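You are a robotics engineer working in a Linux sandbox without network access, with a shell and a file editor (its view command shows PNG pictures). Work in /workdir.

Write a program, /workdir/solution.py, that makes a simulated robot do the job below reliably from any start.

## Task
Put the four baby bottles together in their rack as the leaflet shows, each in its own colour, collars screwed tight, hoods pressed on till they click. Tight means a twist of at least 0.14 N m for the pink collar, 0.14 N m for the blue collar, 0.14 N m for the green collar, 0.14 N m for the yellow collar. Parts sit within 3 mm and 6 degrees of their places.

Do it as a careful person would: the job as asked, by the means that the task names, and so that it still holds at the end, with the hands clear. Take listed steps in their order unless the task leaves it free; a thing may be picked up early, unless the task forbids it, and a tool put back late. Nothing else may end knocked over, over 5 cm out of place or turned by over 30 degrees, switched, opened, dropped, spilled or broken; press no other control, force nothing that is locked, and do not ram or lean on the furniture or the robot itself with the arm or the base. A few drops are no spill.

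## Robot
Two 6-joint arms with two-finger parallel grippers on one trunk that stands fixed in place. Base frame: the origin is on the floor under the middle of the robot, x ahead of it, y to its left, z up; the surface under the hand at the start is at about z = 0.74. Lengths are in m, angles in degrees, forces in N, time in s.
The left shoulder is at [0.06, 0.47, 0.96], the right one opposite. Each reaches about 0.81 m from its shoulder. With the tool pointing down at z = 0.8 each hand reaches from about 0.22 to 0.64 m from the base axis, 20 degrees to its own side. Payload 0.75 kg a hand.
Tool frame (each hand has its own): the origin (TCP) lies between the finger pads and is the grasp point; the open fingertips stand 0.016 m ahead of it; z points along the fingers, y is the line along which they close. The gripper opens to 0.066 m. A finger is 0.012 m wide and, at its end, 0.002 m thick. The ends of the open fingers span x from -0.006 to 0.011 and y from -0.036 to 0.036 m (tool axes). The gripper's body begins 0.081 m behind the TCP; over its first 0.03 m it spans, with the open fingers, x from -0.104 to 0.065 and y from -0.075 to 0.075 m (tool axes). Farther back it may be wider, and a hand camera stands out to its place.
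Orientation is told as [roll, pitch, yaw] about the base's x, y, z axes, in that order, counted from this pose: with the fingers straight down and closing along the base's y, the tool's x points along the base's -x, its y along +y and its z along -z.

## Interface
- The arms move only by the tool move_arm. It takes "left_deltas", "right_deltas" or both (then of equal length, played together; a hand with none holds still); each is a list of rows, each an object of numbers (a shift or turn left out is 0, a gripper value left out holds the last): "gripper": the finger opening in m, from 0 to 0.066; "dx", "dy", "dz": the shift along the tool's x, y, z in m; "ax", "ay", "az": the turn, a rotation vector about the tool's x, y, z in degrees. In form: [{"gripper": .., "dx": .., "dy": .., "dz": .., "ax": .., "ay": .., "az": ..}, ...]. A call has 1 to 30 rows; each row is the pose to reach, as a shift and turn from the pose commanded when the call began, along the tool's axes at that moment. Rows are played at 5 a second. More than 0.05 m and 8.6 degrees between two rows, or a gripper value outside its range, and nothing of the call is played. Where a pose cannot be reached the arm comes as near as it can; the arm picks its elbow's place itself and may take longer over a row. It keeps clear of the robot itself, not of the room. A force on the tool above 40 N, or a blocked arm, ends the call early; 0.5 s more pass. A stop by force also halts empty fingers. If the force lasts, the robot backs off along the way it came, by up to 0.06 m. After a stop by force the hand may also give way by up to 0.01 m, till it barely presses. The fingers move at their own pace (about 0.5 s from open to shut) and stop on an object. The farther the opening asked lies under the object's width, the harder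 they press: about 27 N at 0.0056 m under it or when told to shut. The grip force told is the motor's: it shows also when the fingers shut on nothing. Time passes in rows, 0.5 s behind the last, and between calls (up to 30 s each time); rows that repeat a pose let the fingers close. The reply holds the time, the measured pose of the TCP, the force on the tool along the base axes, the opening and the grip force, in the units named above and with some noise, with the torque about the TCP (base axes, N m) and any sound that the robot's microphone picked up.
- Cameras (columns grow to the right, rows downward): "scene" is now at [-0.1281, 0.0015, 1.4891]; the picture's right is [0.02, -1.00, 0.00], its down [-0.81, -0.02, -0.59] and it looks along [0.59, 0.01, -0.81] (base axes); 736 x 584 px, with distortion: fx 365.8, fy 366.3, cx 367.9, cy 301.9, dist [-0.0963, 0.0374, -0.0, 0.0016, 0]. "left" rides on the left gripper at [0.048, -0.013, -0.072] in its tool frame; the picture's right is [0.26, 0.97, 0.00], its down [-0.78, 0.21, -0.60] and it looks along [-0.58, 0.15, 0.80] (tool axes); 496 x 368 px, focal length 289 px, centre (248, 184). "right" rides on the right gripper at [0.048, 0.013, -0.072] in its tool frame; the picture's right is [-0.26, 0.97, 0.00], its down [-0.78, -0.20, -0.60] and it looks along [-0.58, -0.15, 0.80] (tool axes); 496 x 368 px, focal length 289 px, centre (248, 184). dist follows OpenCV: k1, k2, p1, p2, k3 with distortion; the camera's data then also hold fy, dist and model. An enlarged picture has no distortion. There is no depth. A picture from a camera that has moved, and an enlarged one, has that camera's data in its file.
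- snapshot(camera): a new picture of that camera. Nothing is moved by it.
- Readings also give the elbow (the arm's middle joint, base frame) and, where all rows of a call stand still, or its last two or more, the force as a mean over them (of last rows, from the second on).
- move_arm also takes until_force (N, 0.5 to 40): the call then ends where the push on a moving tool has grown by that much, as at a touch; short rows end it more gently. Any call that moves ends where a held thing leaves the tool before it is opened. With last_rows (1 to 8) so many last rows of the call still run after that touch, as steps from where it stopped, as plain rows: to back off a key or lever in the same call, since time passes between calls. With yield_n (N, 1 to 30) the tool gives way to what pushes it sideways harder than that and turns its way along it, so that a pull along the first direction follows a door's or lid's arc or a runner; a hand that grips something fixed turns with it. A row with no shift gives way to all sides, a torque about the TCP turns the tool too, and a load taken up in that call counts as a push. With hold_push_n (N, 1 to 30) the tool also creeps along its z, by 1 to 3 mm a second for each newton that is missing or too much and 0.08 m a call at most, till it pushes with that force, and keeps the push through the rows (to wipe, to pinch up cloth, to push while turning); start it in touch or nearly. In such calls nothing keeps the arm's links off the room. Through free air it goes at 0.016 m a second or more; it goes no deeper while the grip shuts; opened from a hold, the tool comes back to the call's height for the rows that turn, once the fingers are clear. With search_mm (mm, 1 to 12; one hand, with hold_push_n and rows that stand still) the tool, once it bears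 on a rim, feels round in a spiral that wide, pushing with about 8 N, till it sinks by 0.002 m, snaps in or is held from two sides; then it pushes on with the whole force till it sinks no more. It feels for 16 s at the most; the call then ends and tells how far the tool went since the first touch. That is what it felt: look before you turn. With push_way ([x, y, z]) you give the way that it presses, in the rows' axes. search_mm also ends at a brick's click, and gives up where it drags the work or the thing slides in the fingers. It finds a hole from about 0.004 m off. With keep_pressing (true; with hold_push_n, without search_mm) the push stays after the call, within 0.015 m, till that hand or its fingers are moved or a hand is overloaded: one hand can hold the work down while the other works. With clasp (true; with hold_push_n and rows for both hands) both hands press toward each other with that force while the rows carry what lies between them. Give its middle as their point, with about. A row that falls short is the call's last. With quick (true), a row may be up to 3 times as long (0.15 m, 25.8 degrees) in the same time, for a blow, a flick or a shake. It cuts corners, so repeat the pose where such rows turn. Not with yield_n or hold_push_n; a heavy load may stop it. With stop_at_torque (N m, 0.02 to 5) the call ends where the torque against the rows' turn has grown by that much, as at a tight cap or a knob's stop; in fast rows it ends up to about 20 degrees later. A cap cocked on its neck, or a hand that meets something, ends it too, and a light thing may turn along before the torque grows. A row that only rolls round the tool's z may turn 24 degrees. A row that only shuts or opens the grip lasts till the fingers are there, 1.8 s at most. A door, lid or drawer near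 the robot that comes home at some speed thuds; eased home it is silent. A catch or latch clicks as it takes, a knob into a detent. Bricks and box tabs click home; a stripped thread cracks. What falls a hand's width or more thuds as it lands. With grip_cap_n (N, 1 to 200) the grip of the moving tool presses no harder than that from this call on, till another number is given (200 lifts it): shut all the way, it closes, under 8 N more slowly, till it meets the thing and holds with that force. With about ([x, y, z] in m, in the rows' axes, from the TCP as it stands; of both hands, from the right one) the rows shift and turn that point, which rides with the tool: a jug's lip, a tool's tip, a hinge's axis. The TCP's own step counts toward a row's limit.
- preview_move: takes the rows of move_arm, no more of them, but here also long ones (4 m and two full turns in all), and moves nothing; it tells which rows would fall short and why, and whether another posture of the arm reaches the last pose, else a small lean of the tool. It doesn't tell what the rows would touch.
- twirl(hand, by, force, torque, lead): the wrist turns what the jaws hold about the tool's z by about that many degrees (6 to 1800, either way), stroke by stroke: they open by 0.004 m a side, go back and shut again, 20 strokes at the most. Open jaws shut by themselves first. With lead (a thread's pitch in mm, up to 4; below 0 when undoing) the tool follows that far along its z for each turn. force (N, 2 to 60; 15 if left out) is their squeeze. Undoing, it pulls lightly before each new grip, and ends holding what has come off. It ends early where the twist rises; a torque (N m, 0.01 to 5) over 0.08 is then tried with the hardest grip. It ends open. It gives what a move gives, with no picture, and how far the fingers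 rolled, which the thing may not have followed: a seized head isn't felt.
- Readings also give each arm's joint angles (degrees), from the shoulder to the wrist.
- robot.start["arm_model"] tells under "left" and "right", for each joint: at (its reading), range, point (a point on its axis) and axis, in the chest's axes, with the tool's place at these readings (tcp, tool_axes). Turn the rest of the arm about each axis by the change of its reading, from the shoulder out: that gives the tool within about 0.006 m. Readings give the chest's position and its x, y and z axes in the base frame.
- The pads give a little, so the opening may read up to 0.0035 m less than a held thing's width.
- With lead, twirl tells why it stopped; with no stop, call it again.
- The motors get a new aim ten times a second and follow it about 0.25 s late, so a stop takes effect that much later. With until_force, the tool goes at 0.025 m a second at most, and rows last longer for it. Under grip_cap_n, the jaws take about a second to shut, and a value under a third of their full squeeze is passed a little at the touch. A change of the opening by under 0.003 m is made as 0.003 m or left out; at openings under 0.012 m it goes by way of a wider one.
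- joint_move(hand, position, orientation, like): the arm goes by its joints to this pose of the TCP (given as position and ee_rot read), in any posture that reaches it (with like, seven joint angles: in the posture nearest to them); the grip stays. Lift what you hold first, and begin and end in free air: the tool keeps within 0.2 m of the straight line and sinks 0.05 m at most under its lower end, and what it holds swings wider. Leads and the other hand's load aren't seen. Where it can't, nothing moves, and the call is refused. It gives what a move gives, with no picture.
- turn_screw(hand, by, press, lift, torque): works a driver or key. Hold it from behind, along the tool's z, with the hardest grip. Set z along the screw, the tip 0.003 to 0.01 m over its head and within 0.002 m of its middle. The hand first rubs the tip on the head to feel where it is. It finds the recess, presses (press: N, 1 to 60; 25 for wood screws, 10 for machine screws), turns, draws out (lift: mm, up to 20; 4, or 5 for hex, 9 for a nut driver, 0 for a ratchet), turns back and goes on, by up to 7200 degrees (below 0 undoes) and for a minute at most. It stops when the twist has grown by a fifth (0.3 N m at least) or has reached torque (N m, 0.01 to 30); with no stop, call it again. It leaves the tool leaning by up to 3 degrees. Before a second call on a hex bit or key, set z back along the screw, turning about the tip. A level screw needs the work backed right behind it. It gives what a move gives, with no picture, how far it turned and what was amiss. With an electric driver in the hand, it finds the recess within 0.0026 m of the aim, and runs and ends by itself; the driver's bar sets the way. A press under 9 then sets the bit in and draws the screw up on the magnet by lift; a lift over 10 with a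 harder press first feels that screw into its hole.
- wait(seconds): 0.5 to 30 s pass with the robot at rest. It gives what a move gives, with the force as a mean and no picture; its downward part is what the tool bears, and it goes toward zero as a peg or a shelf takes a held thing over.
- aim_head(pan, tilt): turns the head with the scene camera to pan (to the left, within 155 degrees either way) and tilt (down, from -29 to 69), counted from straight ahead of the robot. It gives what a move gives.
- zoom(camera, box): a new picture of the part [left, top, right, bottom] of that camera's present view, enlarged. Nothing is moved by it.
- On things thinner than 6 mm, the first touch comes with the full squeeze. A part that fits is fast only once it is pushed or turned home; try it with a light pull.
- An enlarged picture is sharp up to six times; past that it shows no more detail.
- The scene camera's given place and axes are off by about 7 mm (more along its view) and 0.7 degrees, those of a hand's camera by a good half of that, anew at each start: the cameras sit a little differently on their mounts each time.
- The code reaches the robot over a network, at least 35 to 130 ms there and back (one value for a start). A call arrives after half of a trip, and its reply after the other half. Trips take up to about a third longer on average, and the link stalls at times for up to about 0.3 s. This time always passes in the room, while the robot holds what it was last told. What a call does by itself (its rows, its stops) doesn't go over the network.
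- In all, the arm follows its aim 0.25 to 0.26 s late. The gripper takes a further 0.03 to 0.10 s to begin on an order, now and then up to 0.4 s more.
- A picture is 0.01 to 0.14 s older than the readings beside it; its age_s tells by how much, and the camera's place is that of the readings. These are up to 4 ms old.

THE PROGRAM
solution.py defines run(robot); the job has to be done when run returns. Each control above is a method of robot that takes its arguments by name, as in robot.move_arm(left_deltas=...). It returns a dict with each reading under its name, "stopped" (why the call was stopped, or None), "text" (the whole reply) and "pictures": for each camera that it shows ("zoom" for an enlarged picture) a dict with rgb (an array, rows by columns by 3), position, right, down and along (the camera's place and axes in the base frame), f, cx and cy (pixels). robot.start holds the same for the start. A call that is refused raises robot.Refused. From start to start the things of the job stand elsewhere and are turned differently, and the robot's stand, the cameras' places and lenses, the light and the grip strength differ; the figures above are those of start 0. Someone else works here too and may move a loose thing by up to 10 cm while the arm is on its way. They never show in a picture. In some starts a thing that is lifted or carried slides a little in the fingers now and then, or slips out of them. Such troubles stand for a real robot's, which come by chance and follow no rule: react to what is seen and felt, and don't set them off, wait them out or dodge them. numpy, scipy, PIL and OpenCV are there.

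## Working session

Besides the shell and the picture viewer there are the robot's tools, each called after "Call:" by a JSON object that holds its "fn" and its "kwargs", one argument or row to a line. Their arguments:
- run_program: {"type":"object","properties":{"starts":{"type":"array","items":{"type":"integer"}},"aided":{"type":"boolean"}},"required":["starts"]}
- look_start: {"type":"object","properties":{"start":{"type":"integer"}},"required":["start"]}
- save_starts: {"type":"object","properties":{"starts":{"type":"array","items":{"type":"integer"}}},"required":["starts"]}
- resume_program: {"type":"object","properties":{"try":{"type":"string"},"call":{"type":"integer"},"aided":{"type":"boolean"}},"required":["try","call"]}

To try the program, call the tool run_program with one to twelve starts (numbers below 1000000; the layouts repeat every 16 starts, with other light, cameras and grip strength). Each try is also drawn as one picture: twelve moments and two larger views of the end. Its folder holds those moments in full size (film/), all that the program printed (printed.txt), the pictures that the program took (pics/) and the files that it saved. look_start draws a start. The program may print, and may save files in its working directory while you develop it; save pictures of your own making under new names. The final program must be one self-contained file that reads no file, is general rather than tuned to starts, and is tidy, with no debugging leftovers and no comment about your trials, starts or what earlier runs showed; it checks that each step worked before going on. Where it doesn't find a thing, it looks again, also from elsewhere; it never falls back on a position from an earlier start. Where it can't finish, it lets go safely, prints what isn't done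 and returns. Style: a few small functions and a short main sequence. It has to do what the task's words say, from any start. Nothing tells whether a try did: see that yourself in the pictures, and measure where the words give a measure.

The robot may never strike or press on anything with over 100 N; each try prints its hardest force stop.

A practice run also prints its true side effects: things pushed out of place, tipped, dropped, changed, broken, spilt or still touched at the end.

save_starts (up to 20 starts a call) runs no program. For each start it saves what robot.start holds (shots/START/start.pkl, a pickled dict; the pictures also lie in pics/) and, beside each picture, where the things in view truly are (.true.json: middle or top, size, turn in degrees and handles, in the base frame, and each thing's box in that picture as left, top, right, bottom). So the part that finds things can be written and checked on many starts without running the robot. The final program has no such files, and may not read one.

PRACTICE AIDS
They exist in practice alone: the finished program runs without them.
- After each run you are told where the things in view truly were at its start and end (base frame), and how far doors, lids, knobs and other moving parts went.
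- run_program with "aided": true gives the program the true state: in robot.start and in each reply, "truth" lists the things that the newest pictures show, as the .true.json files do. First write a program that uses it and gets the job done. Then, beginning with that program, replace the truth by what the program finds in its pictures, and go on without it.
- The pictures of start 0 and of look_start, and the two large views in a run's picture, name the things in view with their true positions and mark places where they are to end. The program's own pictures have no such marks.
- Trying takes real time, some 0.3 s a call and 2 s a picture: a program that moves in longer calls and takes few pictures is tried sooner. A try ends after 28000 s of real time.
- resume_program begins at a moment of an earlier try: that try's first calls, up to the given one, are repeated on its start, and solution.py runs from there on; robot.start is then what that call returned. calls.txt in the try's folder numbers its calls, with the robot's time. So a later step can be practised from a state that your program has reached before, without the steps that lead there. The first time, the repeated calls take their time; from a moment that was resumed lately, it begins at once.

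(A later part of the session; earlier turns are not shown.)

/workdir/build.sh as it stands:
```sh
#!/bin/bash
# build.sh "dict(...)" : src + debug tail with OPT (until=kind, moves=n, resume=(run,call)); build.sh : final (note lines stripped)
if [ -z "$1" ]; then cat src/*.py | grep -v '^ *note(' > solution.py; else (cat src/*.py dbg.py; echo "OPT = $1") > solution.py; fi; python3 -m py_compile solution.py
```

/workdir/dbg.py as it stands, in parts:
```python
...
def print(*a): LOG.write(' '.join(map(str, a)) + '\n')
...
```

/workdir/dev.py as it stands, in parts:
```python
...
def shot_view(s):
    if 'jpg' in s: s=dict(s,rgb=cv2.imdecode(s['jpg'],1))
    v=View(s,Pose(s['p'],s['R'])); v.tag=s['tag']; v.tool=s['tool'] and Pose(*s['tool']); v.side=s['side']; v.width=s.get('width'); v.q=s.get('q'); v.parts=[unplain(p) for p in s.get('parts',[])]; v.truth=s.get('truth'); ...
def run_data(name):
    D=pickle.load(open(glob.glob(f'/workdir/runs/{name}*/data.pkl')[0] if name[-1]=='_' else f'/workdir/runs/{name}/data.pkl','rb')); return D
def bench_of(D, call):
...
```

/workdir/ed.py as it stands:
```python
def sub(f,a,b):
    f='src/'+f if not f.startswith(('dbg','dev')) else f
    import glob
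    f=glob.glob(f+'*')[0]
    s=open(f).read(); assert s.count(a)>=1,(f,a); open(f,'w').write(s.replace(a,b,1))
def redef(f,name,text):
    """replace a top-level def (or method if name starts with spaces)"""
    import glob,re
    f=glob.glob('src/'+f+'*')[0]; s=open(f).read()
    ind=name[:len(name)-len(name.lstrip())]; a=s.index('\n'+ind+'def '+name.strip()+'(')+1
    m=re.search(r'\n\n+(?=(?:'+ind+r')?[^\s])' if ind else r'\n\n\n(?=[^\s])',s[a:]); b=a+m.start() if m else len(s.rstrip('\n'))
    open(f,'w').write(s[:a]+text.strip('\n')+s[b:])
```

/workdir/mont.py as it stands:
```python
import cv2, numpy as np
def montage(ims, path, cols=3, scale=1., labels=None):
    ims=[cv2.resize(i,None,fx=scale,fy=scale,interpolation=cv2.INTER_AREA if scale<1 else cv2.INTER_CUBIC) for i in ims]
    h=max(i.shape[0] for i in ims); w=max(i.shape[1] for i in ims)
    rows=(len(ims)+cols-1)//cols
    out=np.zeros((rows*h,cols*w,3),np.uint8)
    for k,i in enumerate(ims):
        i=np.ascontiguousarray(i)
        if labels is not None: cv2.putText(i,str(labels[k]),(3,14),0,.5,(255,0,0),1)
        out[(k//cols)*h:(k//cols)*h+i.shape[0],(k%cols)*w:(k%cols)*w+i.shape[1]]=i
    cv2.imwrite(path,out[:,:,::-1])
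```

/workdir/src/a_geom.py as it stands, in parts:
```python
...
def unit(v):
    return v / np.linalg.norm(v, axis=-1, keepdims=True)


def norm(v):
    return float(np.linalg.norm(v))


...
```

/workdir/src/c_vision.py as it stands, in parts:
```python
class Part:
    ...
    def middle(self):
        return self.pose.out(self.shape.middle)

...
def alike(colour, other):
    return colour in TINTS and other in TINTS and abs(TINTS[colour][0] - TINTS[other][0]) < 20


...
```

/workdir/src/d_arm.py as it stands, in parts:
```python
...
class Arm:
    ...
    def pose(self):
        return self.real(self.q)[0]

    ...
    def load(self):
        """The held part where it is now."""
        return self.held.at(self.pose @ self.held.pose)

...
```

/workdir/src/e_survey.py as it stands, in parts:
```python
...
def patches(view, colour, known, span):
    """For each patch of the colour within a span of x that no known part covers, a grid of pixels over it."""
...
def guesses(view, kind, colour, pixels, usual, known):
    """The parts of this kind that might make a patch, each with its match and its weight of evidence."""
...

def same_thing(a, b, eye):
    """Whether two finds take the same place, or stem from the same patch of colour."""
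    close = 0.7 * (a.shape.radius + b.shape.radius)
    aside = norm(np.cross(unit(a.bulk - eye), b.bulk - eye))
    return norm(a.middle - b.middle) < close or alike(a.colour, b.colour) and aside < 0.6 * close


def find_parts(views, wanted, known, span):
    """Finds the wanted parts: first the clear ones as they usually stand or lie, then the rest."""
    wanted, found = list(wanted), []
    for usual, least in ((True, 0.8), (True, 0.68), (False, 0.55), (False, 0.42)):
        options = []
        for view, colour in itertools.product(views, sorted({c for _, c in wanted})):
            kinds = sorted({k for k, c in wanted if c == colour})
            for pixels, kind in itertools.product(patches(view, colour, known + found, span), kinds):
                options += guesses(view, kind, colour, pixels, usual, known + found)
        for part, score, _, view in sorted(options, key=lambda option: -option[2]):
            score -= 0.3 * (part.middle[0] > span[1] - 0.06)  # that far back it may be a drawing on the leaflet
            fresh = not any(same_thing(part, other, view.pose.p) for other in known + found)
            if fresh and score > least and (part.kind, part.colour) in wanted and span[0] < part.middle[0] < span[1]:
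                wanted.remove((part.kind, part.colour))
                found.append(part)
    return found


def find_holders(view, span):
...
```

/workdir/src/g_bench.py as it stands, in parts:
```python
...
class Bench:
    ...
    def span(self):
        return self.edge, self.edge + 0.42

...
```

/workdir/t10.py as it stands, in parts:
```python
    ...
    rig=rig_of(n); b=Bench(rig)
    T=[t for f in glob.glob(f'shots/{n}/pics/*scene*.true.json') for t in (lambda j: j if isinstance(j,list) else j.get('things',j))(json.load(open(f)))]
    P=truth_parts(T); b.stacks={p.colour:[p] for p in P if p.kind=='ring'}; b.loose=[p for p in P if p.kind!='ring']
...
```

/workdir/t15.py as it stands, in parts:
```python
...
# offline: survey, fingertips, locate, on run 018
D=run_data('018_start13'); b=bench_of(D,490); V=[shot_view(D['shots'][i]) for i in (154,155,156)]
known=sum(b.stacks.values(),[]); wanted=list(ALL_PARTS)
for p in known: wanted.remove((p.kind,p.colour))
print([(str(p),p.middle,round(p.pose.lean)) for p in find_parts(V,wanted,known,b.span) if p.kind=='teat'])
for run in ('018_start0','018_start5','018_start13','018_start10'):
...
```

View /workdir/v/a.png

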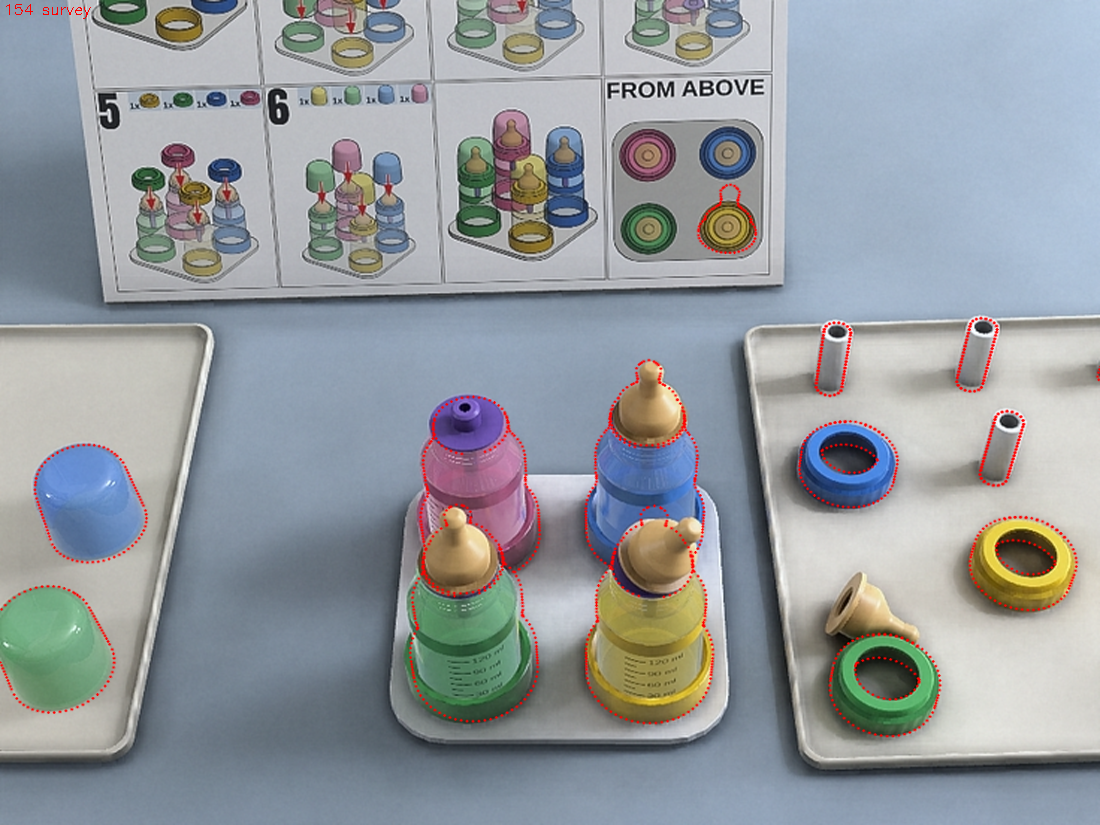

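```bash
cd /workdir && cat > t16.py <<'E'
from dev import *
D=run_data('018_start13'); b=bench_of(D,490); V=[shot_view(D['shots'][i]) for i in (154,155,156)]
known=sum(b.stacks.values(),[]); print(b.edge)
for v in V:
  for px in patches(v,'teat',known,b.span):
    for g in guesses(v,'teat','teat',px,False,known):
        if g[1]>.45: print(g[0].middle, round(g[0].pose.lean), round(g[1],2), round(g[2],4))
import json,glob
for n in range(16):
    T=json.load(open(glob.glob(f'shots/{n}/pics/*scene*.true.json')[0])); T=T if isinstance(T,list) else T['things']
    xs=[t['centre'][0] for t in T if 'rack' not in t['name']]; r=[t['centre'] for t in T if 'rack' in t['name']]
    print(n, round(min(xs),3), round(max(xs),3), r)
E
python3 t16.py
```

```text
0.27720586167410477
[0.71 0.05 0.75] 109 0.63 0.0038
[ 0.66 -0.08  0.76] 0 0.77 0.0346
[ 0.66 -0.08  0.75] 109 1.0 0.0466
[0.64 0.04 0.75] 109 0.45 -0.0174
[ 0.35 -0.13  0.76] 0 0.48 -0.003
[ 0.35 -0.14  0.75] 109 0.89 0.0392
[0.38 0.39 0.75] 109 0.47 -0.0168
[ 0.66 -0.08  0.76] 0 0.76 0.0329
[ 0.66 -0.08  0.75] 109 0.99 0.0453
[ 0.38 -0.21  0.75] 109 0.48 -0.0154
[ 0.35 -0.13  0.76] 0 0.51 0.0018
[ 0.35 -0.14  0.75] 109 0.94 0.0466
0 0.35 0.619 [[0.469, 0.14, 0.754]]
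1 0.407 0.692 [[0.549, -0.005, 0.754]]
2 0.348 0.624 [[0.441, -0.019, 0.754]]
3 0.357 0.626 [[0.479, 0.006, 0.754]]
4 0.348 0.591 [[0.441, 0.097, 0.754]]
5 0.448 0.71 [[0.563, 0.028, 0.754]]
6 0.348 0.626 [[0.496, 0.051, 0.754]]
7 0.357 0.643 [[0.457, 0.019, 0.754]]
8 0.342 0.588 [[0.497, 0.114, 0.754]]
9 0.349 0.585 [[0.443, -0.042, 0.754]]
10 0.407 0.634 [[0.482, -0.039, 0.754]]
11 0.458 0.676 [[0.583, 0.099, 0.754]]
12 0.448 0.673 [[0.606, 0.048, 0.754]]
13 0.287 0.523 [[0.399, 0.092, 0.754]]
14 0.394 0.691 [[0.537, 0.048, 0.754]]
15 0.42 0.638 [[0.506, 0.032, 0.754]]
```

```bash
cd /workdir && python3 - <<'E'
from ed import *
redef('e_survey','same_thing','''
def same_thing(a, b, eye):
    """Whether two finds take the same place, or stem from the same patch of colour."""
    apart, both = norm(a.middle - b.middle), a.shape.radius + b.shape.radius
    aside = norm(np.cross(unit(a.bulk - eye), b.bulk - eye))
    return apart < 0.45 * both or alike(a.colour, b.colour) and (apart < 0.65 * both or aside < 0.42 * both)
''')
redef('e_survey','find_parts','''
def find_parts(views, wanted, known, span):
    """Finds the wanted parts: first the clear ones as they usually stand or lie, then the rest, and last those
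    so far back that they may be drawings on the leaflet."""
    wanted, found = list(wanted), []
    for usual, least, back in ((True, 0.8, 0.06), (True, 0.68, 0.06), (False, 0.55, 0.06), (True, 0.7, 0), (False, 0.42, 0.06)):
        options = []
        for view, colour in itertools.product(views, sorted({c for _, c in wanted})):
            kinds = sorted({k for k, c in wanted if c == colour})
            for pixels, kind in itertools.product(patches(view, colour, known + found, span), kinds):
                options += guesses(view, kind, colour, pixels, usual, known + found)
        for part, score, _, view in sorted(options, key=lambda option: -option[2]):
            fresh = not any(same_thing(part, other, view.pose.p) for other in known + found)
            if fresh and score > least and (part.kind, part.colour) in wanted and span[0] < part.middle[0] < span[1] - back:
                wanted.remove((part.kind, part.colour))
                found.append(part)
    return found
''')
E
python3 t15.py 2>&1 | head -3; cat t8.py
```

```text
[('teat', array([ 0.35, -0.14,  0.75]), 109)]
018_start0 left [ 0.38 -0.19 -1.5 ] [-0.14  0.56  0.15 -0.62]
018_start0 right [ 0.05  0.69 -1.53] [-0.01 -0.05  0.01  0.05]
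from dev import *
import time
ims=[]
for d in sorted(glob.glob('runs/006_*')+glob.glob('runs/016_*')):
    if len(sys.argv)>1 and d.split('start')[1] not in sys.argv[1].split(','): continue
    D=pickle.load(open(d+'/data.pkl','rb')); T=D[0][1]
    V=[View(p,told_pose(p)) for p,_ in D[1:]]; t=time.process_time(); rg=find_parts(V[1:2],ALL_PARTS[:4],[],(.25,.75)); near=min(rg,key=lambda r:r.pose.p[0]); e=table_edge(V[1],[near.pose.p[0]-.06,np.mean([r.pose.p[1] for r in rg])+.0]); span=(e,e+.42); F=rg+find_parts(V,ALL_PARTS[4:],rg,span); H=[h for v in V[2:] for h in find_holders(v,span)]; t=time.process_time()-t
    errs=[];bad=[]
    for x in T:
        n=x['name'].split(); kind={'tube':'vent'}.get(n[-1],n[-1]); col=n[0] if n[0] in COLOURS else kind
        if kind=='rack': continue
        c=[p for p in F if (p.kind,p.colour)==(kind,col)]
        p=min(c,key=lambda p:norm(p.middle[:2]-x['centre'][:2])) if c else None
        if not p or norm(p.middle[:2]-x['centre'][:2])>.04 or abs(p.pose.lean-x['tilt'])>20: bad.append((x['name'],x['centre'],x['tilt'],p and round(p.pose.lean)))
    print(d[5:],len(F),len(H),np.round([e,min(p.middle[0] for p in F)-e,max(p.middle[0] for p in F)-e],3).tolist(),f'{t:.1f}s','low',[(str(p),round(float(p.score),2),round(p.pose.lean)) for p in F if p.score<.8 or p.pose.lean],'BAD',bad)
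    ims+=[draw(V[2],F+H,1.6,gap=.004)[60:700,0:800]]
if len(sys.argv)>1: montage(ims,'v/a.png',3,.7)
```

```bash
cd /workdir && ./build.sh "dict()"; nproc
```

```text
2
```

Call:
{"fn": "run_program", "kwargs": {
  "starts": [5,13,10,12],
  "aided": true
}}

```text
start 5: the program ran to its end; ended at 741 s after 497 calls; force stops 9, the hardest at 42 N; side effects: bb vent2 is still touched; picture: runs/019_start5/film.png
truly, at the start (base frame, m): bottle rack middle [0.563, 0.028, 0.754], turned -91.0 degrees; pink feeding bottle middle [0.66, 0.222, 0.793], turned -120.0 degrees; vent tube middle [0.668, -0.352, 0.782], turned -93.0 degrees; teat middle [0.448, -0.242, 0.765], turned -50.0 degrees; blue feeding bottle middle [0.549, 0.349, 0.793], turned 170.0 degrees; vent tube middle [0.709, -0.224, 0.757], turned 132.0 degrees; teat middle [0.533, -0.179, 0.765], turned -93.0 degrees; green feeding bottle middle [0.686, 0.394, 0.793], turned 92.0 degrees; vent tube middle [0.71, -0.283, 0.756], turned -91.0 degrees; teat middle [0.524, -0.344, 0.765], turned -93.0 degrees; yellow feeding bottle middle [0.66, 0.307, 0.793], turned -45.0 degrees; vent tube middle [0.62, -0.3, 0.756], turned -91.0 degrees; teat middle [0.653, -0.432, 0.761], turned -48.0 degrees; pink collar middle [0.452, -0.34, 0.753], turned -93.0 degrees; pink hood middle [0.473, 0.406, 0.769], turned -104.0 degrees; blue collar middle [0.605, -0.183, 0.753], turned -93.0 degrees
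truly, at the end (base frame, m): bottle rack middle [0.462, 0.009, 0.754], turned -82.0 degrees; pink feeding bottle middle [0.5, 0.059, 0.798], turned -150.0 degrees; vent tube middle [0.425, -0.041, 0.833], turned -51.0 degrees; teat middle [0.444, -0.236, 0.765], turned -47.0 degrees; blue feeding bottle middle [0.514, -0.03, 0.798], turned 140.0 degrees; vent tube middle [0.708, -0.208, 0.756], turned 126.0 degrees; teat middle [0.526, -0.168, 0.765], turned -90.0 degrees; green feeding bottle middle [0.411, 0.046, 0.798], turned 49.0 degrees; vent tube middle [0.237, -0.557, 1.024], turned 79.0 degrees; teat middle [0.525, -0.334, 0.765], turned -90.0 degrees; yellow feeding bottle middle [0.424, -0.042, 0.798], turned -88.0 degrees; vent tube middle [0.5, 0.059, 0.833], turned 106.0 degrees; teat middle [0.653, -0.432, 0.761], turned -48.0 degrees; pink collar middle [0.453, -0.334, 0.753], turned -90.0 degrees; pink hood middle [0.473, 0.406, 0.769], turned -104.0 degrees; blue collar middle [0.598, -0.169, 0.753], turned -90.0 degrees

start 13: the program ran to its end; ended at 1373 s after 942 calls; force stops 1, the hardest at 40 N; side effects: none; picture: runs/019_start13/film.png
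truly, at the start (base frame, m): bottle rack middle [0.399, 0.092, 0.754], turned -108.0 degrees; pink feeding bottle middle [0.51, 0.272, 0.793], turned -120.0 degrees; vent tube middle [0.489, -0.37, 0.768], turned -123.0 degrees; teat middle [0.287, -0.202, 0.765], turned -13.0 degrees; blue feeding bottle middle [0.344, 0.433, 0.793], turned 171.0 degrees; vent tube middle [0.523, -0.14, 0.782], turned -90.0 degrees; teat middle [0.379, -0.14, 0.765], turned -90.0 degrees; green feeding bottle middle [0.479, 0.449, 0.793], turned -10.0 degrees; vent tube middle [0.523, -0.223, 0.782], turned -90.0 degrees; teat middle [0.379, -0.306, 0.765], turned -90.0 degrees; yellow feeding bottle middle [0.51, 0.357, 0.793], turned -45.0 degrees; vent tube middle [0.451, -0.223, 0.782], turned -90.0 degrees; teat middle [0.416, -0.398, 0.761], turned 91.0 degrees; pink collar middle [0.307, -0.306, 0.753], turned -90.0 degrees; pink hood middle [0.363, 0.517, 0.765], turned 91.0 degrees; blue collar middle [0.451, -0.14, 0.753], turned -90.0 degrees
truly, at the end (base frame, m): bottle rack middle [0.356, 0.02, 0.754], turned -88.0 degrees; pink feeding bottle middle [0.401, 0.066, 0.798], turned 32.0 degrees; blue feeding bottle middle [0.402, -0.024, 0.798], turned 57.0 degrees; green feeding bottle middle [0.31, 0.062, 0.798], turned -136.0 degrees; yellow feeding bottle middle [0.312, -0.027, 0.798], turned -27.0 degrees; pink collar middle [0.401, 0.066, 0.845], turned -35.0 degrees; pink hood middle [0.401, 0.066, 0.874], turned 29.0 degrees; blue collar middle [0.402, -0.024, 0.845], turned 36.0 degrees; blue hood middle [0.402, -0.024, 0.874], turned -122.0 degrees; green collar middle [0.31, 0.062, 0.845], turned 32.0 degrees; green hood middle [0.31, 0.062, 0.874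], turned -120.0 degrees; yellow collar middle [0.312, -0.027, 0.845], turned 152.0 degrees; yellow hood middle [0.312, -0.027, 0.874], turned -142.0 degrees; bottle tray middle [0.415, 0.357, 0.745], turned -90.0 degrees

start 10: the program ran to its end; ended at 900 s after 551 calls; force stops 0; side effects: none; picture: runs/019_start10/film.png
truly, at the start (base frame, m): bottle rack middle [0.482, -0.039, 0.754], turned 79.0 degrees; pink feeding bottle middle [0.61, 0.122, 0.793], turned -120.0 degrees; vent tube middle [0.634, -0.52, 0.768], turned -153.0 degrees; teat middle [0.407, -0.373, 0.765], turned -90.0 degrees; blue feeding bottle middle [0.515, 0.292, 0.793], turned -95.0 degrees; vent tube middle [0.623, -0.29, 0.782], turned -90.0 degrees; teat middle [0.479, -0.29, 0.765], turned -90.0 degrees; green feeding bottle middle [0.61, 0.292, 0.793], turned -70.0 degrees; vent tube middle [0.623, -0.373, 0.782], turned -90.0 degrees; teat middle [0.412, -0.576, 0.761], turned -13.0 degrees; yellow feeding bottle middle [0.58, 0.203, 0.793], turned 17.0 degrees; vent tube middle [0.551, -0.373, 0.782], turned -90.0 degrees; teat middle [0.551, -0.456, 0.765], turned -90.0 degrees; pink collar middle [0.407, -0.456, 0.753], turned -90.0 degrees; pink hood middle [0.412, 0.307, 0.769], turned 107.0 degrees; blue collar middle [0.551, -0.29, 0.753], turned -90.0 degrees
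truly, at the end (base frame, m): bottle rack middle [0.543, 0.01, 0.754], turned 120.0 degrees; pink feeding bottle middle [0.642, 0.183, 0.772], turned 57.0 degrees; vent tube middle [0.607, -0.193, 0.752], turned -32.0 degrees; teat middle [0.41, -0.378, 0.765], turned -65.0 degrees; blue feeding bottle middle [0.481, 0.027, 0.798], turned -96.0 degrees; vent tube middle [0.481, 0.027, 0.833], turned -60.0 degrees; teat middle [0.478, -0.291, 0.765], turned -90.0 degrees; green feeding bottle middle [0.613, 0.332, 0.793], turned -66.0 degrees; vent tube middle [0.571, -0.051, 0.773], turned 94.0 degrees; teat middle [0.412, -0.576, 0.761], turned -13.0 degrees; yellow feeding bottle middle [0.558, 0.072, 0.798], turned 32.0 degrees; vent tube middle [0.603, -0.011, 0.773], turned -174.0 degrees; teat middle [0.482, 0.028, 0.87], turned -61.0 degrees; pink collar middle [0.406, -0.457, 0.753], turned -90.0 degrees; pink hood middle [0.411, 0.336, 0.769], turned 111.0 degrees; blue collar middle [0.55, -0.291, 0.753], turned -90.0 degrees

start 12: the program ran to its end; ended at 2009 s after 1455 calls; force stops 2, the hardest at 40 N; side effects: none; picture: runs/019_start12/film.png
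truly, at the start (base frame, m): bottle rack middle [0.606, 0.048, 0.754], turned -74.0 degrees; pink feeding bottle middle [0.634, 0.22, 0.793], turned -121.0 degrees; vent tube middle [0.584, -0.428, 0.752], turned -166.0 degrees; teat middle [0.457, -0.273, 0.765], turned -90.0 degrees; blue feeding bottle middle [0.525, 0.347, 0.793], turned -99.0 degrees; vent tube middle [0.673, -0.19, 0.782], turned -90.0 degrees; teat middle [0.529, -0.19, 0.765], turned -90.0 degrees; green feeding bottle middle [0.638, 0.39, 0.793], turned -71.0 degrees; vent tube middle [0.673, -0.308, 0.756], turned 175.0 degrees; teat middle [0.541, -0.342, 0.765], turned 15.0 degrees; yellow feeding bottle middle [0.636, 0.305, 0.793], turned -46.0 degrees; vent tube middle [0.601, -0.273, 0.782], turned -90.0 degrees; teat middle [0.61, -0.333, 0.765], turned -124.0 degrees; pink collar middle [0.466, -0.436, 0.749], turned 88.0 degrees; pink hood middle [0.448, 0.395, 0.769], turned -91.0 degrees; blue collar middle [0.601, -0.19, 0.753], turned -90.0 degrees
truly, at the end (base frame, m): bottle rack middle [0.454, 0.0, 0.754], turned -92.0 degrees; pink feeding bottle middle [0.509, 0.139, 0.766], turned 70.0 degrees; teat middle [0.441, 0.164, 0.765], turned -110.0 degrees; blue feeding bottle middle [0.497, -0.048, 0.798], turned 179.0 degrees; green feeding bottle middle [0.411, 0.046, 0.798], turned -150.0 degrees; yellow feeding bottle middle [0.407, -0.043, 0.798], turned 65.0 degrees; pink collar middle [0.465, 0.155, 0.766], turned -110.0 degrees; pink hood middle [0.448, 0.395, 0.769], turned -91.0 degrees; blue collar middle [0.497, -0.048, 0.845], turned 85.0 degrees; blue hood middle [0.497, -0.048, 0.874], turned -121.0 degrees; green collar middle [0.411, 0.046, 0.845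], turned 62.0 degrees; green hood middle [0.411, 0.046, 0.874], turned -91.0 degrees; yellow collar middle [0.407, -0.043, 0.845], turned 154.0 degrees; yellow hood middle [0.407, -0.043, 0.874], turned -150.0 degrees
```

```bash
cd /workdir; for s in 5 13 10 12; do echo "--- $s"; grep -n "Trouble\|done\|Traceback\|  ! .*stopped\|thud" runs/019_start$s/log.txt | cut -c1-170 | head -40; done
```

```text
--- 5
128:   ! move_arm [] stopped in row 3 (left hand): the force on the tool passed its limit at 40 N (the readings are from after the stop) (hand on the other arm); the comm
130:   ! move_arm [] stopped in row 3 (left hand): the force on the tool passed its limit at 40 N (the readings are from after the stop) (hand on the other arm); the comm
132:Trouble: the vent is no longer there.
138:   ! move_arm [] stopped in row 4 (left hand): the force on the tool passed its limit at 40 N (the readings are from after the stop) (hand on the other arm); the comm
141:Trouble: the vent is no longer there.
150:Trouble: the fingers shut to 0.0237 m, not well on the vent.
165:   ! move_arm [] stopped in row 4 (left hand): the force on the tool passed its limit at 42 N (the readings are from after the stop) (hand on the other arm); the comm
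168:Trouble: the vent is no longer there.
169:Trouble: there is no place to set the vent down.
174:   ! move_arm [] stopped in row 4 (right hand): the force on the tool passed its limit at 40 N (the readings are from after the stop) (hand on the other arm); the com
177:Trouble: the left hand does not make out the vent.
178:Trouble: there is no place to set the vent down.
180:Trouble: there is no place to set the vent down.
181:Trouble: there is no place to set the vent down.
186:   ! move_arm [] stopped in row 4 (left hand): the force on the tool passed its limit at 40 N (the readings are from after the stop) (hand on the other arm); the comm
188:Trouble: the left hand does not make out the vent.
194:   ! move_arm [] stopped in row 5 (left hand): the force on the tool passed its limit at 40 N (the readings are from after the stop) (hand on the other arm); the comm
196:Trouble: the left hand does not make out the vent.
197:Trouble: there is no place to set the vent down.
203:   ! move_arm [] stopped in row 4 (left hand): the force on the tool passed its limit at 40 N (the readings are from after the stop) (hand on the other arm); the comm
205:Trouble: the left hand does not make out the vent.
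206:Trouble: there is no place to set the vent down.
212:   ! move_arm [] stopped in row 4 (left hand): the force on the tool passed its limit at 40 N (the readings are from after the stop) (hand on the other arm); the comm
215:Trouble: the vent is no longer there.
216:Trouble: there is no place to set the vent down.
218:Trouble: there is no place to set the vent down.
219:Trouble: there is no place to set the vent down.
221:Trouble: there is no place to set the vent down.
223:Trouble: there is no place to set the vent down.
224:Trouble: there is no place to set the vent down.
226:Trouble: there is no place to set the vent down.
228:Trouble: there is no place to set the vent down.
229:Trouble: there is no place to set the vent down.
230:pink: not done: no teat, no collar, no hood
231:blue: not done: no vent, no teat, no collar, no hood
232:green: not done: no vent, no teat, no collar, no hood
233:yellow: not done: no teat, no collar, no hood
--- 13
60:Trouble: the pink bottle is not where it was.
203:   ! move_arm [] stopped in row 1 (right hand): the force on the tool passed its limit at 40 N (the readings are from after the stop); the commanded pose is now the m
400:pink: done
401:blue: done
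402:green: done
403:yellow: done
--- 10
48:Trouble: the yellow bottle is not where it was.
62:Trouble: the yellow bottle does not go down.
89:Trouble: the pink bottle does not go down.
98:Trouble: the pink bottle does not go down.
108:Trouble: the rack is not where it was.
111:Trouble: the green bottle cannot be brought to its place.
121:Trouble: the rack is not where it was.
126:Trouble: the rack is not where it was.
147:Trouble: the rack is not where it was.
156:Trouble: the vent does not sit on the yellow stack.
170:Trouble: the vent does not sit on the yellow stack.
184:Trouble: the vent does not sit on the yellow stack.
188:Trouble: there is no way to take the vent.
192:Trouble: there is no way to take the vent.
206:Trouble: the teat does not sit on the blue stack.
216:Trouble: the rack is not where it was.
226:Trouble: the rack is not where it was.
231:Trouble: the rack is not where it was.
241:Trouble: the rack is not where it was.
246:Trouble: the rack is not where it was.
252:pink: not done: no bottle, no vent, no teat, no collar, no hood
253:blue: not done: no teat, no collar, no hood
254:green: not done: no bottle, no vent, no teat, no collar, no hood
255:yellow: not done: no vent, no teat, no collar, no hood
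--- 12
58:Trouble: the yellow bottle does not go down.
67:Trouble: the yellow bottle does not go down.
74:   ! move_arm [] stopped in row 5 (left hand): the held thing left the tool; the commanded pose is now the measured one
75:Trouble: the pink bottle slipped out.
382:   ! move_arm [] stopped in row 1 (left hand): the force on the tool passed its limit at 40 N (the readings are from after the stop); the commanded pose is now the me
393:   ! move_arm [] stopped in row 8 (left hand): the torque grew by the amount asked; the commanded pose is now the measured one
397:   ! move_arm [] stopped in row 1 (left hand): the force on the tool passed its limit at 40 N (the readings are from after the stop); the commanded pose is now the me
410:Trouble: the fingers do not find the collar's step.
418:Trouble: the fingers do not find the collar's step.
426:Trouble: the fingers do not find the collar's step.
434:Trouble: the fingers do not find the collar's step.
442:Trouble: the fingers do not find the collar's step.
450:Trouble: the fingers do not find the collar's step.
495:Trouble: the blue hood does not go down.
504:Trouble: the blue hood does not go down.
524:pink: not done: collar not fastened, no hood
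525:blue: done
526:green: done
527:yellow: done
```

```bash
cd /workdir && sed -n 20,185p runs/019_start5/log.txt | cut -c1-230
```

```text
70s c38  adjust  [15, 10, 8, 7, 5, 8, 8, 12, 8, 6, 8, 12, 7, 5, 7] [0.4 1.6 7.5] [0.7 3.3 -24.3 0.9 -0.4 -0.9] [0.009 -0.053 -0.098 -0.268 0.092 0.078 -0.077 -0.014] 
74s c40 #15 cal  5 
78s c42 #16 cal  8 
82s c44 #17 cal  9 
87s c46 #18 cal  6 
87s c46  adjust  [15, 10, 8, 7, 5, 8, 8, 12, 8, 6, 8, 12, 7, 5, 7, 5, 8, 9, 6] [0.5 1.7 7.5] [2.9 2.1 -23.7 0.7 -0.5 -0.2] [0.201 0.128 -0.183 -0.031 0.060 0.061 -0.468 0.126] 
92s c56 #21 survey  20 of 20 6 
== rack t=92 call 56 cpu 25
92s c56  rack  [0.564 0.028 0.749] -0.4197 [0.453 0.000 0.749] 0.3684 
102s c58 #22 locate green ring ['r', 'r', 'r', 'r'] [0.579 0.348 -0.885 0.092] 0.97 [-0.183 -0.018 0.169] 
106s c62 #23 last green ring 0.98 [0.2 -0.0 1.7] 0.0215 
111s c67  at  [-0.718 0.622 -1.051] [7.9 -9.3 -2.7] 
118s c69  drawn  left 10 [3.8 3.0 -0.6] [6.8 -6.3 -0.7] 0.0052 0.0033 
126s c79 #26 survey  20 of 20 6 
126s c79  rack  [0.465 0.019 0.749] 15.82 [0.453 0.000 0.749] 0.3684 
136s c81 #27 locate green ring ['r', 'r', 'r', 'r'] [1.8 0.1 -0.7 -0.0] 0.9 [-0.214 -0.300 -0.025] 
139s c85 #28 last green ring 0.89 [-0.230 -0.332 0.807] 0.0215 
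143s c89  at  [0.3 -0.9 1.7] [5.4 -5.8 -3.4] 
148s c91  drawn  left 10 [2.6 3.5 0.7] [-8.2 10.3 5.3] 0.0052 0.0059 
157s c101 #31 survey  20 of 20 6 
157s c101  rack  [0.463 0.009 0.749] 8.934 [0.453 0.000 0.749] 0.3684 
== bottle t=157 call 101 cpu 36
164s c103 #32 examine yellow bottle (0 0.747 0.85 1.00) [-2.7 -1.3 4.3]  | T d=[-1.1 1.5 3.3] tilt 0
164s c103  plan yellow bottle left 1.8 25 0.0376 yellow 
167s c106 #33 last yellow bottle 0.94 [-0.406 0.406 0.562] 0.0514  | T d=[-1.5 1.9 3.9] tilt 0
172s c111  at  [0.098 -0.600 0.134] [8.1 -2.3 -2.3] 
175s c114 #34 hold yellow bottle 0.89 [-0.088 0.590 0.069] 0.9 [-0.151 0.713 -0.003] [0.339 0.375 0.000] 0.0385  | T d=[-2.8 1.4 3.9] tilt 0
179s c116 #35 hold yellow bottle 0.77 [0.069 -0.335 -0.986] 0.76 [0.427 -0.250 -0.949] [0.033 -0.569 -0.000] 0.0385  | T d=[0.617 -0.469 0.972] tilt 1
179s c116 #36 locate yellow ring ['r', 'r', 'r'] [1.4 0.5 0.2 -0.2] 0.91 [0.118 0.124 -0.413] 
186s c121  above  [-0.7 0.7 25.0] 
188s c124 #37 down yellow bottle [-0.6 -2.3 -2.5] [3.4 -5.9 8.9]  | T d=[2.3 -1.1 -2.3] tilt 0
193s c129 #38 seat yellow bottle 0.73 0.83 [-0.918 -0.512 -0.388] 0.1  | T d=[2.0 0.3 -0.2] tilt 0
== bottle t=193 call 129 cpu 38
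198s c131 #39 examine green bottle (0 0.748 0.78 0.98) [-9.8 -4.4 5.1]  | T d=[-1.6 2.4 4.1] tilt 0
198s c131  plan green bottle left 2 25 0.0376 green 
200s c134 #40 last green bottle 0.79 [-0.875 -0.307 0.430] 0.0522  | T d=[-2.4 2.1 4.5] tilt 0
203s c137  at  [-1.190 0.345 -0.424] [1.1 -0.4 1.6] 
206s c140 #41 hold green bottle 0.87 [0.605 -0.448 -0.147] 0.87 [-0.441 -0.527 -0.243] [-0.4 1.6 0.0] 0.0389  | T d=[-1.9 1.6 4.8] tilt 1
210s c142 #42 hold green bottle 0.78 [-0.284 0.010 -0.540] 0.77 [-1.4 -0.1 -0.9] [-0.2 2.5 0.0] 0.0385  | T d=[-1.4 -1.1 1.3] tilt 1
210s c142 #43 locate green ring ['r', 'r'] [0.5 -0.4 -2.7 0.5] 0.74 [-0.032 -0.118 0.260] 
218s c147  above  [0.8 0.6 26.0] 
221s c150 #44 down green bottle [0.3 -1.0 3.2] [-0.9 0.4 10.5]  | T d=[2.5 -0.8 0.4] tilt 0
225s c155 #45 seat green bottle 0.73 0.83 [-2.5 0.5 2.7] 0  | T d=[-0.051 0.510 -0.094] tilt 0
== bottle t=225 call 155 cpu 39
228s c157 #46 examine pink bottle (0 0.747 0.86 1.00) [-2.5 0.5 4.1]  | T d=[-0.3 2.5 3.1] tilt 0
228s c157  plan pink bottle left 2.5 30 0.0376 pink 
231s c160 #47 last pink bottle 0.86 [-0.455 -0.407 -0.134] 0.0522  | T d=[-0.8 2.1 3.0] tilt 0
233s c162  at  [0.553 -0.324 0.192] [2.4 0.1 2.1] 
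237s c165 #48 hold pink bottle 0.81 [0.368 0.240 -0.137] 0.84 [1.5 -0.0 -0.2] [-0.400 -0.997 -0.000] 0.0374  | T d=[-0.8 1.7 3.3] tilt 0
241s c167 #49 hold pink bottle 0.7 [0.290 -0.080 -0.350] 0.7 [1.286 -0.419 -0.274] [-0.489 -1.111 0.000] 0.0374  | T d=[-1.4 -1.4 1.4] tilt 0
241s c167 #50 locate pink ring ['r', 'b', 'r', 'b', 'r', 'r'] [0.3 -2.4 -3.0 -0.2] 0.88 [0.288 0.013 0.510] 
249s c172  above  [-0.5 0.1 25.8] 
252s c175 #51 down pink bottle [1.1 -0.4 3.2] [-1.2 2.3 12.1]  | T d=[2.7 -0.3 0.2] tilt 1
257s c180 #52 seat pink bottle 0.78 0.88 [-1.8 1.7 2.2] 0  | T d=[1.004 0.530 -0.823] tilt 0
== bottle t=257 call 180 cpu 41
260s c182 #53 examine blue bottle (0 0.746 0.93 1.00) [-3.3 -1.0 3.0]  | T d=[-0.5 2.0 2.0] tilt 0
260s c182  plan blue bottle left 2.9 35 0.0376 blue 
262s c185 #54 last blue bottle 0.9 [-0.6 -0.8 1.4] 0.0522  | T d=[-1.1 1.2 3.4] tilt 0
268s c191  at  [-0.046 -0.363 -1.071] [-5.4 2.2 0.7] 
272s c194 #55 hold blue bottle 0.81 [0.005 -0.119 -0.097] 0.82 [-2.9 -0.8 0.1] [-0.6 3.2 -0.0] 0.0385  | T d=[-2.1 0.8 3.5] tilt 1
275s c196 #56 hold blue bottle 0.74 [0.221 -0.549 -0.098] 0.73 [-0.8 -1.5 -0.1] [-1.1 1.5 -0.0] 0.0385  | T d=[-0.7 -1.5 0.7] tilt 1
275s c196 #57 locate blue ring ['b', 'r', 'b', 'r'] [-2.4 5.4 -1.8 1.3] 0.74 [0.429 0.183 0.139] 
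282s c200  above  [0.5 -0.2 26.4] 
286s c203 #58 down blue bottle [0.6 -2.1 2.0] [6.8 -9.3 11.5]  | T d=[2.5 0.7 -0.8] tilt 2
291s c208 #59 seat blue bottle 0.74 0.84 [2.4 -5.6 0.1] 0  | T d=[3.7 -0.0 -1.7] tilt 0
294s c210 #60 seat blue bottle 0.71 0.81 [1.8 -5.0 1.6] 0  | T d=[3.1 0.6 -0.2] tilt 0
== bottle t=294 call 210 cpu 42
302s c217 #63 survey  16 of 16 6 
== vent t=302 call 217 cpu 44
308s c219 #64 examine vent (0 0.751 1.00 1.00) (0 0.751 1.00 1.00) (0 0.750 0.99 0.72) (72 0.752 0.53 0.59) [3.2 -0.5 -3.2]  | T d=[3.5 -0.4 -3.2] tilt 0
308s c219  plan vent right 1.5 20 0.0144 yellow 
311s c222 #65 last vent 1 [-0.081 -0.215 -0.342] 0.0281  | T d=[3.4 -0.6 -3.6] tilt 0
313s c224  at  [-0.014 -0.850 -0.465] [3.0 -0.8 2.4] 
317s c227 #66 hold vent 0.97 [0.336 -0.215 0.966] 0.97 [0.497 -0.195 1.191] [0.067 -0.669 -0.000] 0.0137  | T d=[4.0 -0.7 -2.9] tilt 0
321s c229 #67 hold vent 0.94 [-0.142 -0.200 0.230] 0.96 [-0.109 -0.305 0.294] [-0.458 -0.176 0.000] 0.0137  | T d=[2.4 -2.1 0.5] tilt 1
321s c229 #68 locate yellow bottle ['r', 'b', 'r', 'b', 'r', 'b'] [1.5 -2.6 0.6 -1.5] 0.82 [0.098 -0.878 0.342]  | T d=[3.0 -0.2 0.9] tilt 0
325s c232  above  [-0.2 -0.0 49.2] 
329s c235 #69 down vent [-0.181 -0.153 0.272] [0.9 2.5 7.6]  | T d=[2.6 -1.4 0.1] tilt 0
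333s c240 #70 seat vent 0.92 1.02 [0.758 -0.525 -0.677] 0.5  | T d=[2.5 -1.8 -0.8] tilt 0
== vent t=333 call 240 cpu 47
338s c242 #71 examine vent (71 0.744 0.95 1.00) (0 0.751 0.31 0.38) (0 0.743 0.33 0.46) (71 0.744 0.95 1.00) [-0.5 0.8 -1.9]  | T d=[4.6 1.4 -2.4] tilt 70
338s c242  plan vent right 27.6 17 0.037 None 
347s c245 #72 examine vent (70 0.743 0.78 0.94) (70 0.744 0.79 0.94) [-0.998 0.155 0.084]  | T d=[3.6 1.5 -2.4] tilt 70
347s c245  plan vent right 27.6 18 0.037 None 
350s c249 #73 last vent 0.84 [-0.189 0.211 0.406] 0.0507  | T d=[3.4 1.8 -1.9] tilt 70
352s c251  at  [0.555 -0.515 -0.737] [-8.9 -1.5 2.4] 
356s c254 #74 hold vent 1 [-1.5 -0.8 -0.5] 1 [-2.2 -0.9 -0.8] [-0.833 0.095 0.000] 0.0359  | T d=[1.9 1.2 -1.5] tilt 70
356s c254  meeting vent 20.4 [45.5 17.1 85.6 57.0 45.6 -71.1] [45.1 11.6 92.7 48.2 46.1 -75.2] 
362s c256 #75 hold vent 0.86 [0.486 -0.262 -0.111] 0.96 [2.9 -0.6 -0.5] [-1.0 -4.6 0.0] 0.0359  | T d=[2.9 -5.2 0.4] tilt 21
368s c259 #76 offered vent 1 [-2.8 1.9 -1.3] [-0.533 -0.871 0.269]  | T d=[-0.7 -2.6 -1.7] tilt 21
370s c261 #77 offered vent 0.94 [-3.2 6.5 -0.5] [3.5 -0.1 0.1]  | T d=[-0.689 0.055 -0.297] tilt 21
372s c264 #78 last vent 0.77 [0.268 -0.551 0.095] 0.0281  | T d=[-0.369 -0.513 -0.196] tilt 21
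373s c265  at  [0.428 -0.073 -0.263] [1.0 -0.8 2.6] 
384s c271 #79 hold vent 0.78 [0.120 0.233 -0.944] 0.92 [3.1 0.5 -0.4] [0.4 -3.7 -0.0] 0.0133  | T d=[-0.5 -0.4 -1.3] tilt 21
387s c273 #80 hold vent 0.95 [0.392 0.351 -0.495] 0.94 [0.604 0.489 -0.814] [0.573 0.263 0.000] 0.0133  | T d=[0.599 -0.638 0.399] tilt 1
387s c273 #81 locate pink bottle ['b', 'r', 'v', 'r', 'b', 'r', 'b'] [0.190 -0.134 -0.496 -0.042] 0.8 [-0.139 -0.838 -0.105]  | T d=[2.1 0.4 -0.6] tilt 0
390s c274  above  [-0.3 0.5 48.4] 
394s c277 #82 down vent [-0.5 -1.8 1.7] [-0.5 -1.0 8.2]  | T d=[1.8 -0.4 0.5] tilt 0
398s c282 #83 seat vent 0.86 0.96 [-0.0 -2.1 -0.3] 1.8  | T d=[1.8 -0.5 -1.5] tilt 0
== vent t=398 call 282 cpu 50
409s c285 #84 examine vent (70 0.744 0.82 0.99) (0 0.754 0.30 0.41) (0 0.744 0.30 0.46) (70 0.744 0.80 0.99) [-0.8 2.2 -2.2]  | T d=[5.3 1.4 -2.7] tilt 70
409s c285  plan vent right 92.6 29 0.037 None 
413s c289 #85 last vent 0.78 [-0.061 0.202 0.926] 0.0507  | T d=[5.2 1.6 -1.8] tilt 70
417s c294  at  [1.1 0.1 1.7] [13.9 3.9 -1.2] 
421s c297 #86 hold vent 0.8 [0.586 -0.160 -1.084] 0.77 [1.195 -0.164 -1.188] [0.1 -2.2 0.0] 0.0363  | T d=[5.2 0.6 -2.4] tilt 70
421s c297  meeting vent 25.3 [54.7 18.5 73.9 12.2 53.7 -25.3] [56.0 18.1 71.0 0.6 64.2 54.4] 
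426s c299 #87 hold vent 0.84 [0.459 0.002 -0.616] 0.88 [1.4 -0.0 -0.6] [0.0 -2.0 -0.0] 0.0359  | T d=[3.9 -2.7 -0.9] tilt 26
432s c302 #88 offered vent 0.74 [-6.7 8.6 4.2] [8.6 1.7 1.8]  | T d=[-3.0 3.0 4.4] tilt 27
   ! move_arm [] stopped in row 3 (left hand): the force on the tool passed its limit at 40 N (the readings are from after the stop) (hand on the other arm); the commanded pose is now the measured one
433s c304 #89 offered vent 0.5 [-7.5 10.7 2.7] [9.2 -0.3 3.2]  | T d=[-3.5 3.2 2.6] tilt 27
   ! move_arm [] stopped in row 3 (left hand): the force on the tool passed its limit at 40 N (the readings are from after the stop) (hand on the other arm); the commanded pose is now the measured one
436s c307 #90 last vent 0 [0.000 0.000 0.000] 0.0281 
Trouble: the vent is no longer there.
448s c315 #93 survey  13 of 13 7 
== vent t=448 call 315 cpu 53
448s c315  meeting vent 25.8 [54.7 18.6 73.5 11.9 54.2 -25.1] [56.6 10.6 86.0 0.4 44.3 25.2] 
454s c317 #94 hold vent 0.74 [0.407 0.151 0.141] 0.89 [4.3 -0.1 -0.3] [-0.1 -4.9 -0.0] 0.0359  | T d=[3.1 -3.5 0.4] tilt 24
460s c320 #95 offered vent 0.7 [-5.2 11.0 6.1] [4.8 -3.1 4.8]  | T d=[-3.6 6.4 5.5] tilt 25
   ! move_arm [] stopped in row 4 (left hand): the force on the tool passed its limit at 40 N (the readings are from after the stop) (hand on the other arm); the commanded pose is now the measured one
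462s c322 #96 offered vent 0.49 [-2.7 10.7 -0.1] [8.3 -5.4 7.3]  | T d=[-1.5 4.1 -0.6] tilt 25
464s c325 #97 last vent 0 [0.000 0.000 0.000] 0.0259  | T d=[-14.5 21.1 6.4] tilt 26
Trouble: the vent is no longer there.
490s c338 #100 survey  14 of 14 7 
== vent t=490 call 338 cpu 56
499s c340 #101 examine vent (64 0.739 0.81 0.85) (0 0.754 0.33 0.40) (0 0.743 0.33 0.44) (64 0.739 0.81 0.81) [-3.1 -1.9 -3.7]  | T d=[5.3 1.1 -3.3] tilt 65
499s c340  plan vent right 100.9 39 0.037 None 
507s c343 #102 examine vent (65 0.738 0.80 0.98) (0 0.753 0.21 0.41) (0 0.738 0.38 0.53) (65 0.739 0.79 0.88) [-1.2 0.1 -1.6]  | T d=[4.1 1.2 -4.9] tilt 65
507s c343  plan vent right 106.2 39 0.037 None 
511s c347 #103 last vent 0.83 [0.551 0.305 0.506] 0.0507  | T d=[4.6 1.5 -4.4] tilt 65
515s c351  at  [3.9 -1.4 6.8] [5.4 -1.0 9.3] 
Trouble: the fingers shut to 0.0237 m, not well on the vent.
528s c361 #106 survey  14 of 14 7 
== vent t=528 call 361 cpu 59
536s c363 #107 examine vent (64 0.740 0.87 0.58) (0 0.753 0.25 0.32) (0 0.743 0.28 0.39) (64 0.740 0.87 0.91) [1.8 0.3 -3.7]  | T d=[5.8 0.1 -3.3] tilt 65
536s c363  plan vent right 101.4 39 0.037 None 
544s c366 #108 examine vent (66 0.738 0.89 1.00) (0 0.753 0.18 0.42) (0 0.738 0.42 0.54) (66 0.739 0.89 0.92) [-1.2 0.3 -2.3]  | T d=[4.6 0.4 -5.6] tilt 65
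544s c366  plan vent right 97.2 26 0.037 None 
552s c369 #109 examine vent (62 0.738 0.87 1.00) (0 0.754 0.28 0.40) (0 0.743 0.28 0.40) (62 0.739 0.90 0.87) [1.8 0.1 1.9]  | T d=[6.4 0.5 -3.7] tilt 65
552s c369  plan vent right 104.2 39 0.037 None 
556s c373 #110 last vent 0.73 [-0.940 0.098 0.132] 0.0507  | T d=[5.5 0.6 -3.5] tilt 65
560s c377  at  [2.5 0.0 5.2] [6.8 1.0 9.5] 
563s c380 #111 hold vent 0.85 [-1.3 -0.5 -1.7] 0.89 [-1.5 -0.6 -1.7] [-0.651 -0.805 0.000] 0.0359  | T d=[5.8 -0.0 -2.8] tilt 65
563s c380  meeting vent 24.6 [54.5 18.9 73.1 13.1 53.8 -25.1] [56.0 18.1 71.0 0.6 64.2 54.4] 
569s c382 #112 hold vent 0.81 [-0.227 -0.092 -0.142] 0.83 [-0.106 -0.166 -0.143] [-0.418 -0.816 -0.000] 0.0359  | T d=[3.7 -3.2 0.6] tilt 30
574s c385 #113 offered vent 0.26 [-16.7 19.4 7.1] [-0.5 -2.7 5.8]  | T d=[-16.4 16.6 7.3] tilt 31
   ! move_arm [] stopped in row 4 (left hand): the force on the tool passed its limit at 42 N (the readings are from after the stop) (hand on the other arm); the commanded pose is now the measured one
576s c387 #114 offered vent 0.58 [-8.6 3.3 8.4] [-5.5 3.0 4.0]  | T d=[-5.2 2.5 6.7] tilt 32
578s c390 #115 last vent 0.19 [2.2 -4.2 1.6] 0.0285  | T d=[-11.0 8.3 13.2] tilt 33
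Trouble: the vent is no longer there.
Trouble: there is no place to set the vent down.
593s c401 #118 survey  13 of 13 7 
== vent t=593 call 401 cpu 63
593s c401  meeting vent 24.5 [54.5 19.2 72.7 13.1 54.3 -24.9] [56.0 18.1 71.0 0.6 64.2 54.4] 
600s c403 #119 hold vent 0.87 [-0.091 -0.055 -0.008] 0.87 [0.120 -0.095 -0.015] [-0.187 -0.559 -0.000] 0.0359  | T d=[2.8 -3.6 -0.0] tilt 31
   ! move_arm [] stopped in row 4 (right hand): the force on the tool passed its limit at 40 N (the readings are from after the stop) (hand on the other arm); the commanded pose is now the measured one
606s c406 #120 offered vent 0.19 [-18.7 26.9 2.9] [-0.8 -4.5 6.5] 
607s c408 #121 offered vent 0.14 [-38.1 29.2 3.1] [-0.5 -3.7 5.9] 
Trouble: the left hand does not make out the vent.
Trouble: there is no place to set the vent down.
622s c419 #124 survey  13 of 13 7 
Trouble: there is no place to set the vent down.
Trouble: there is no place to set the vent down.
== teat t=622 call 419 cpu 65
622s c419  meeting vent 25.9 [54.5 19.3 72.4 13.1 54.5 -24.7] [60.0 14.5 77.7 -11.4 55.8 63.7] 
628s c421 #125 hold vent 0.88 [0.044 -0.024 -0.006] 0.87 [0.296 -0.075 -0.019] [-0.132 -0.398 0.000] 0.0359  | T d=[3.3 -3.9 -0.6] tilt 31
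634s c424 #126 offered vent 0.64 [-6.2 7.8 6.6] [2.7 -0.8 3.8]  | T d=[-5.0 3.6 7.4] tilt 31
```

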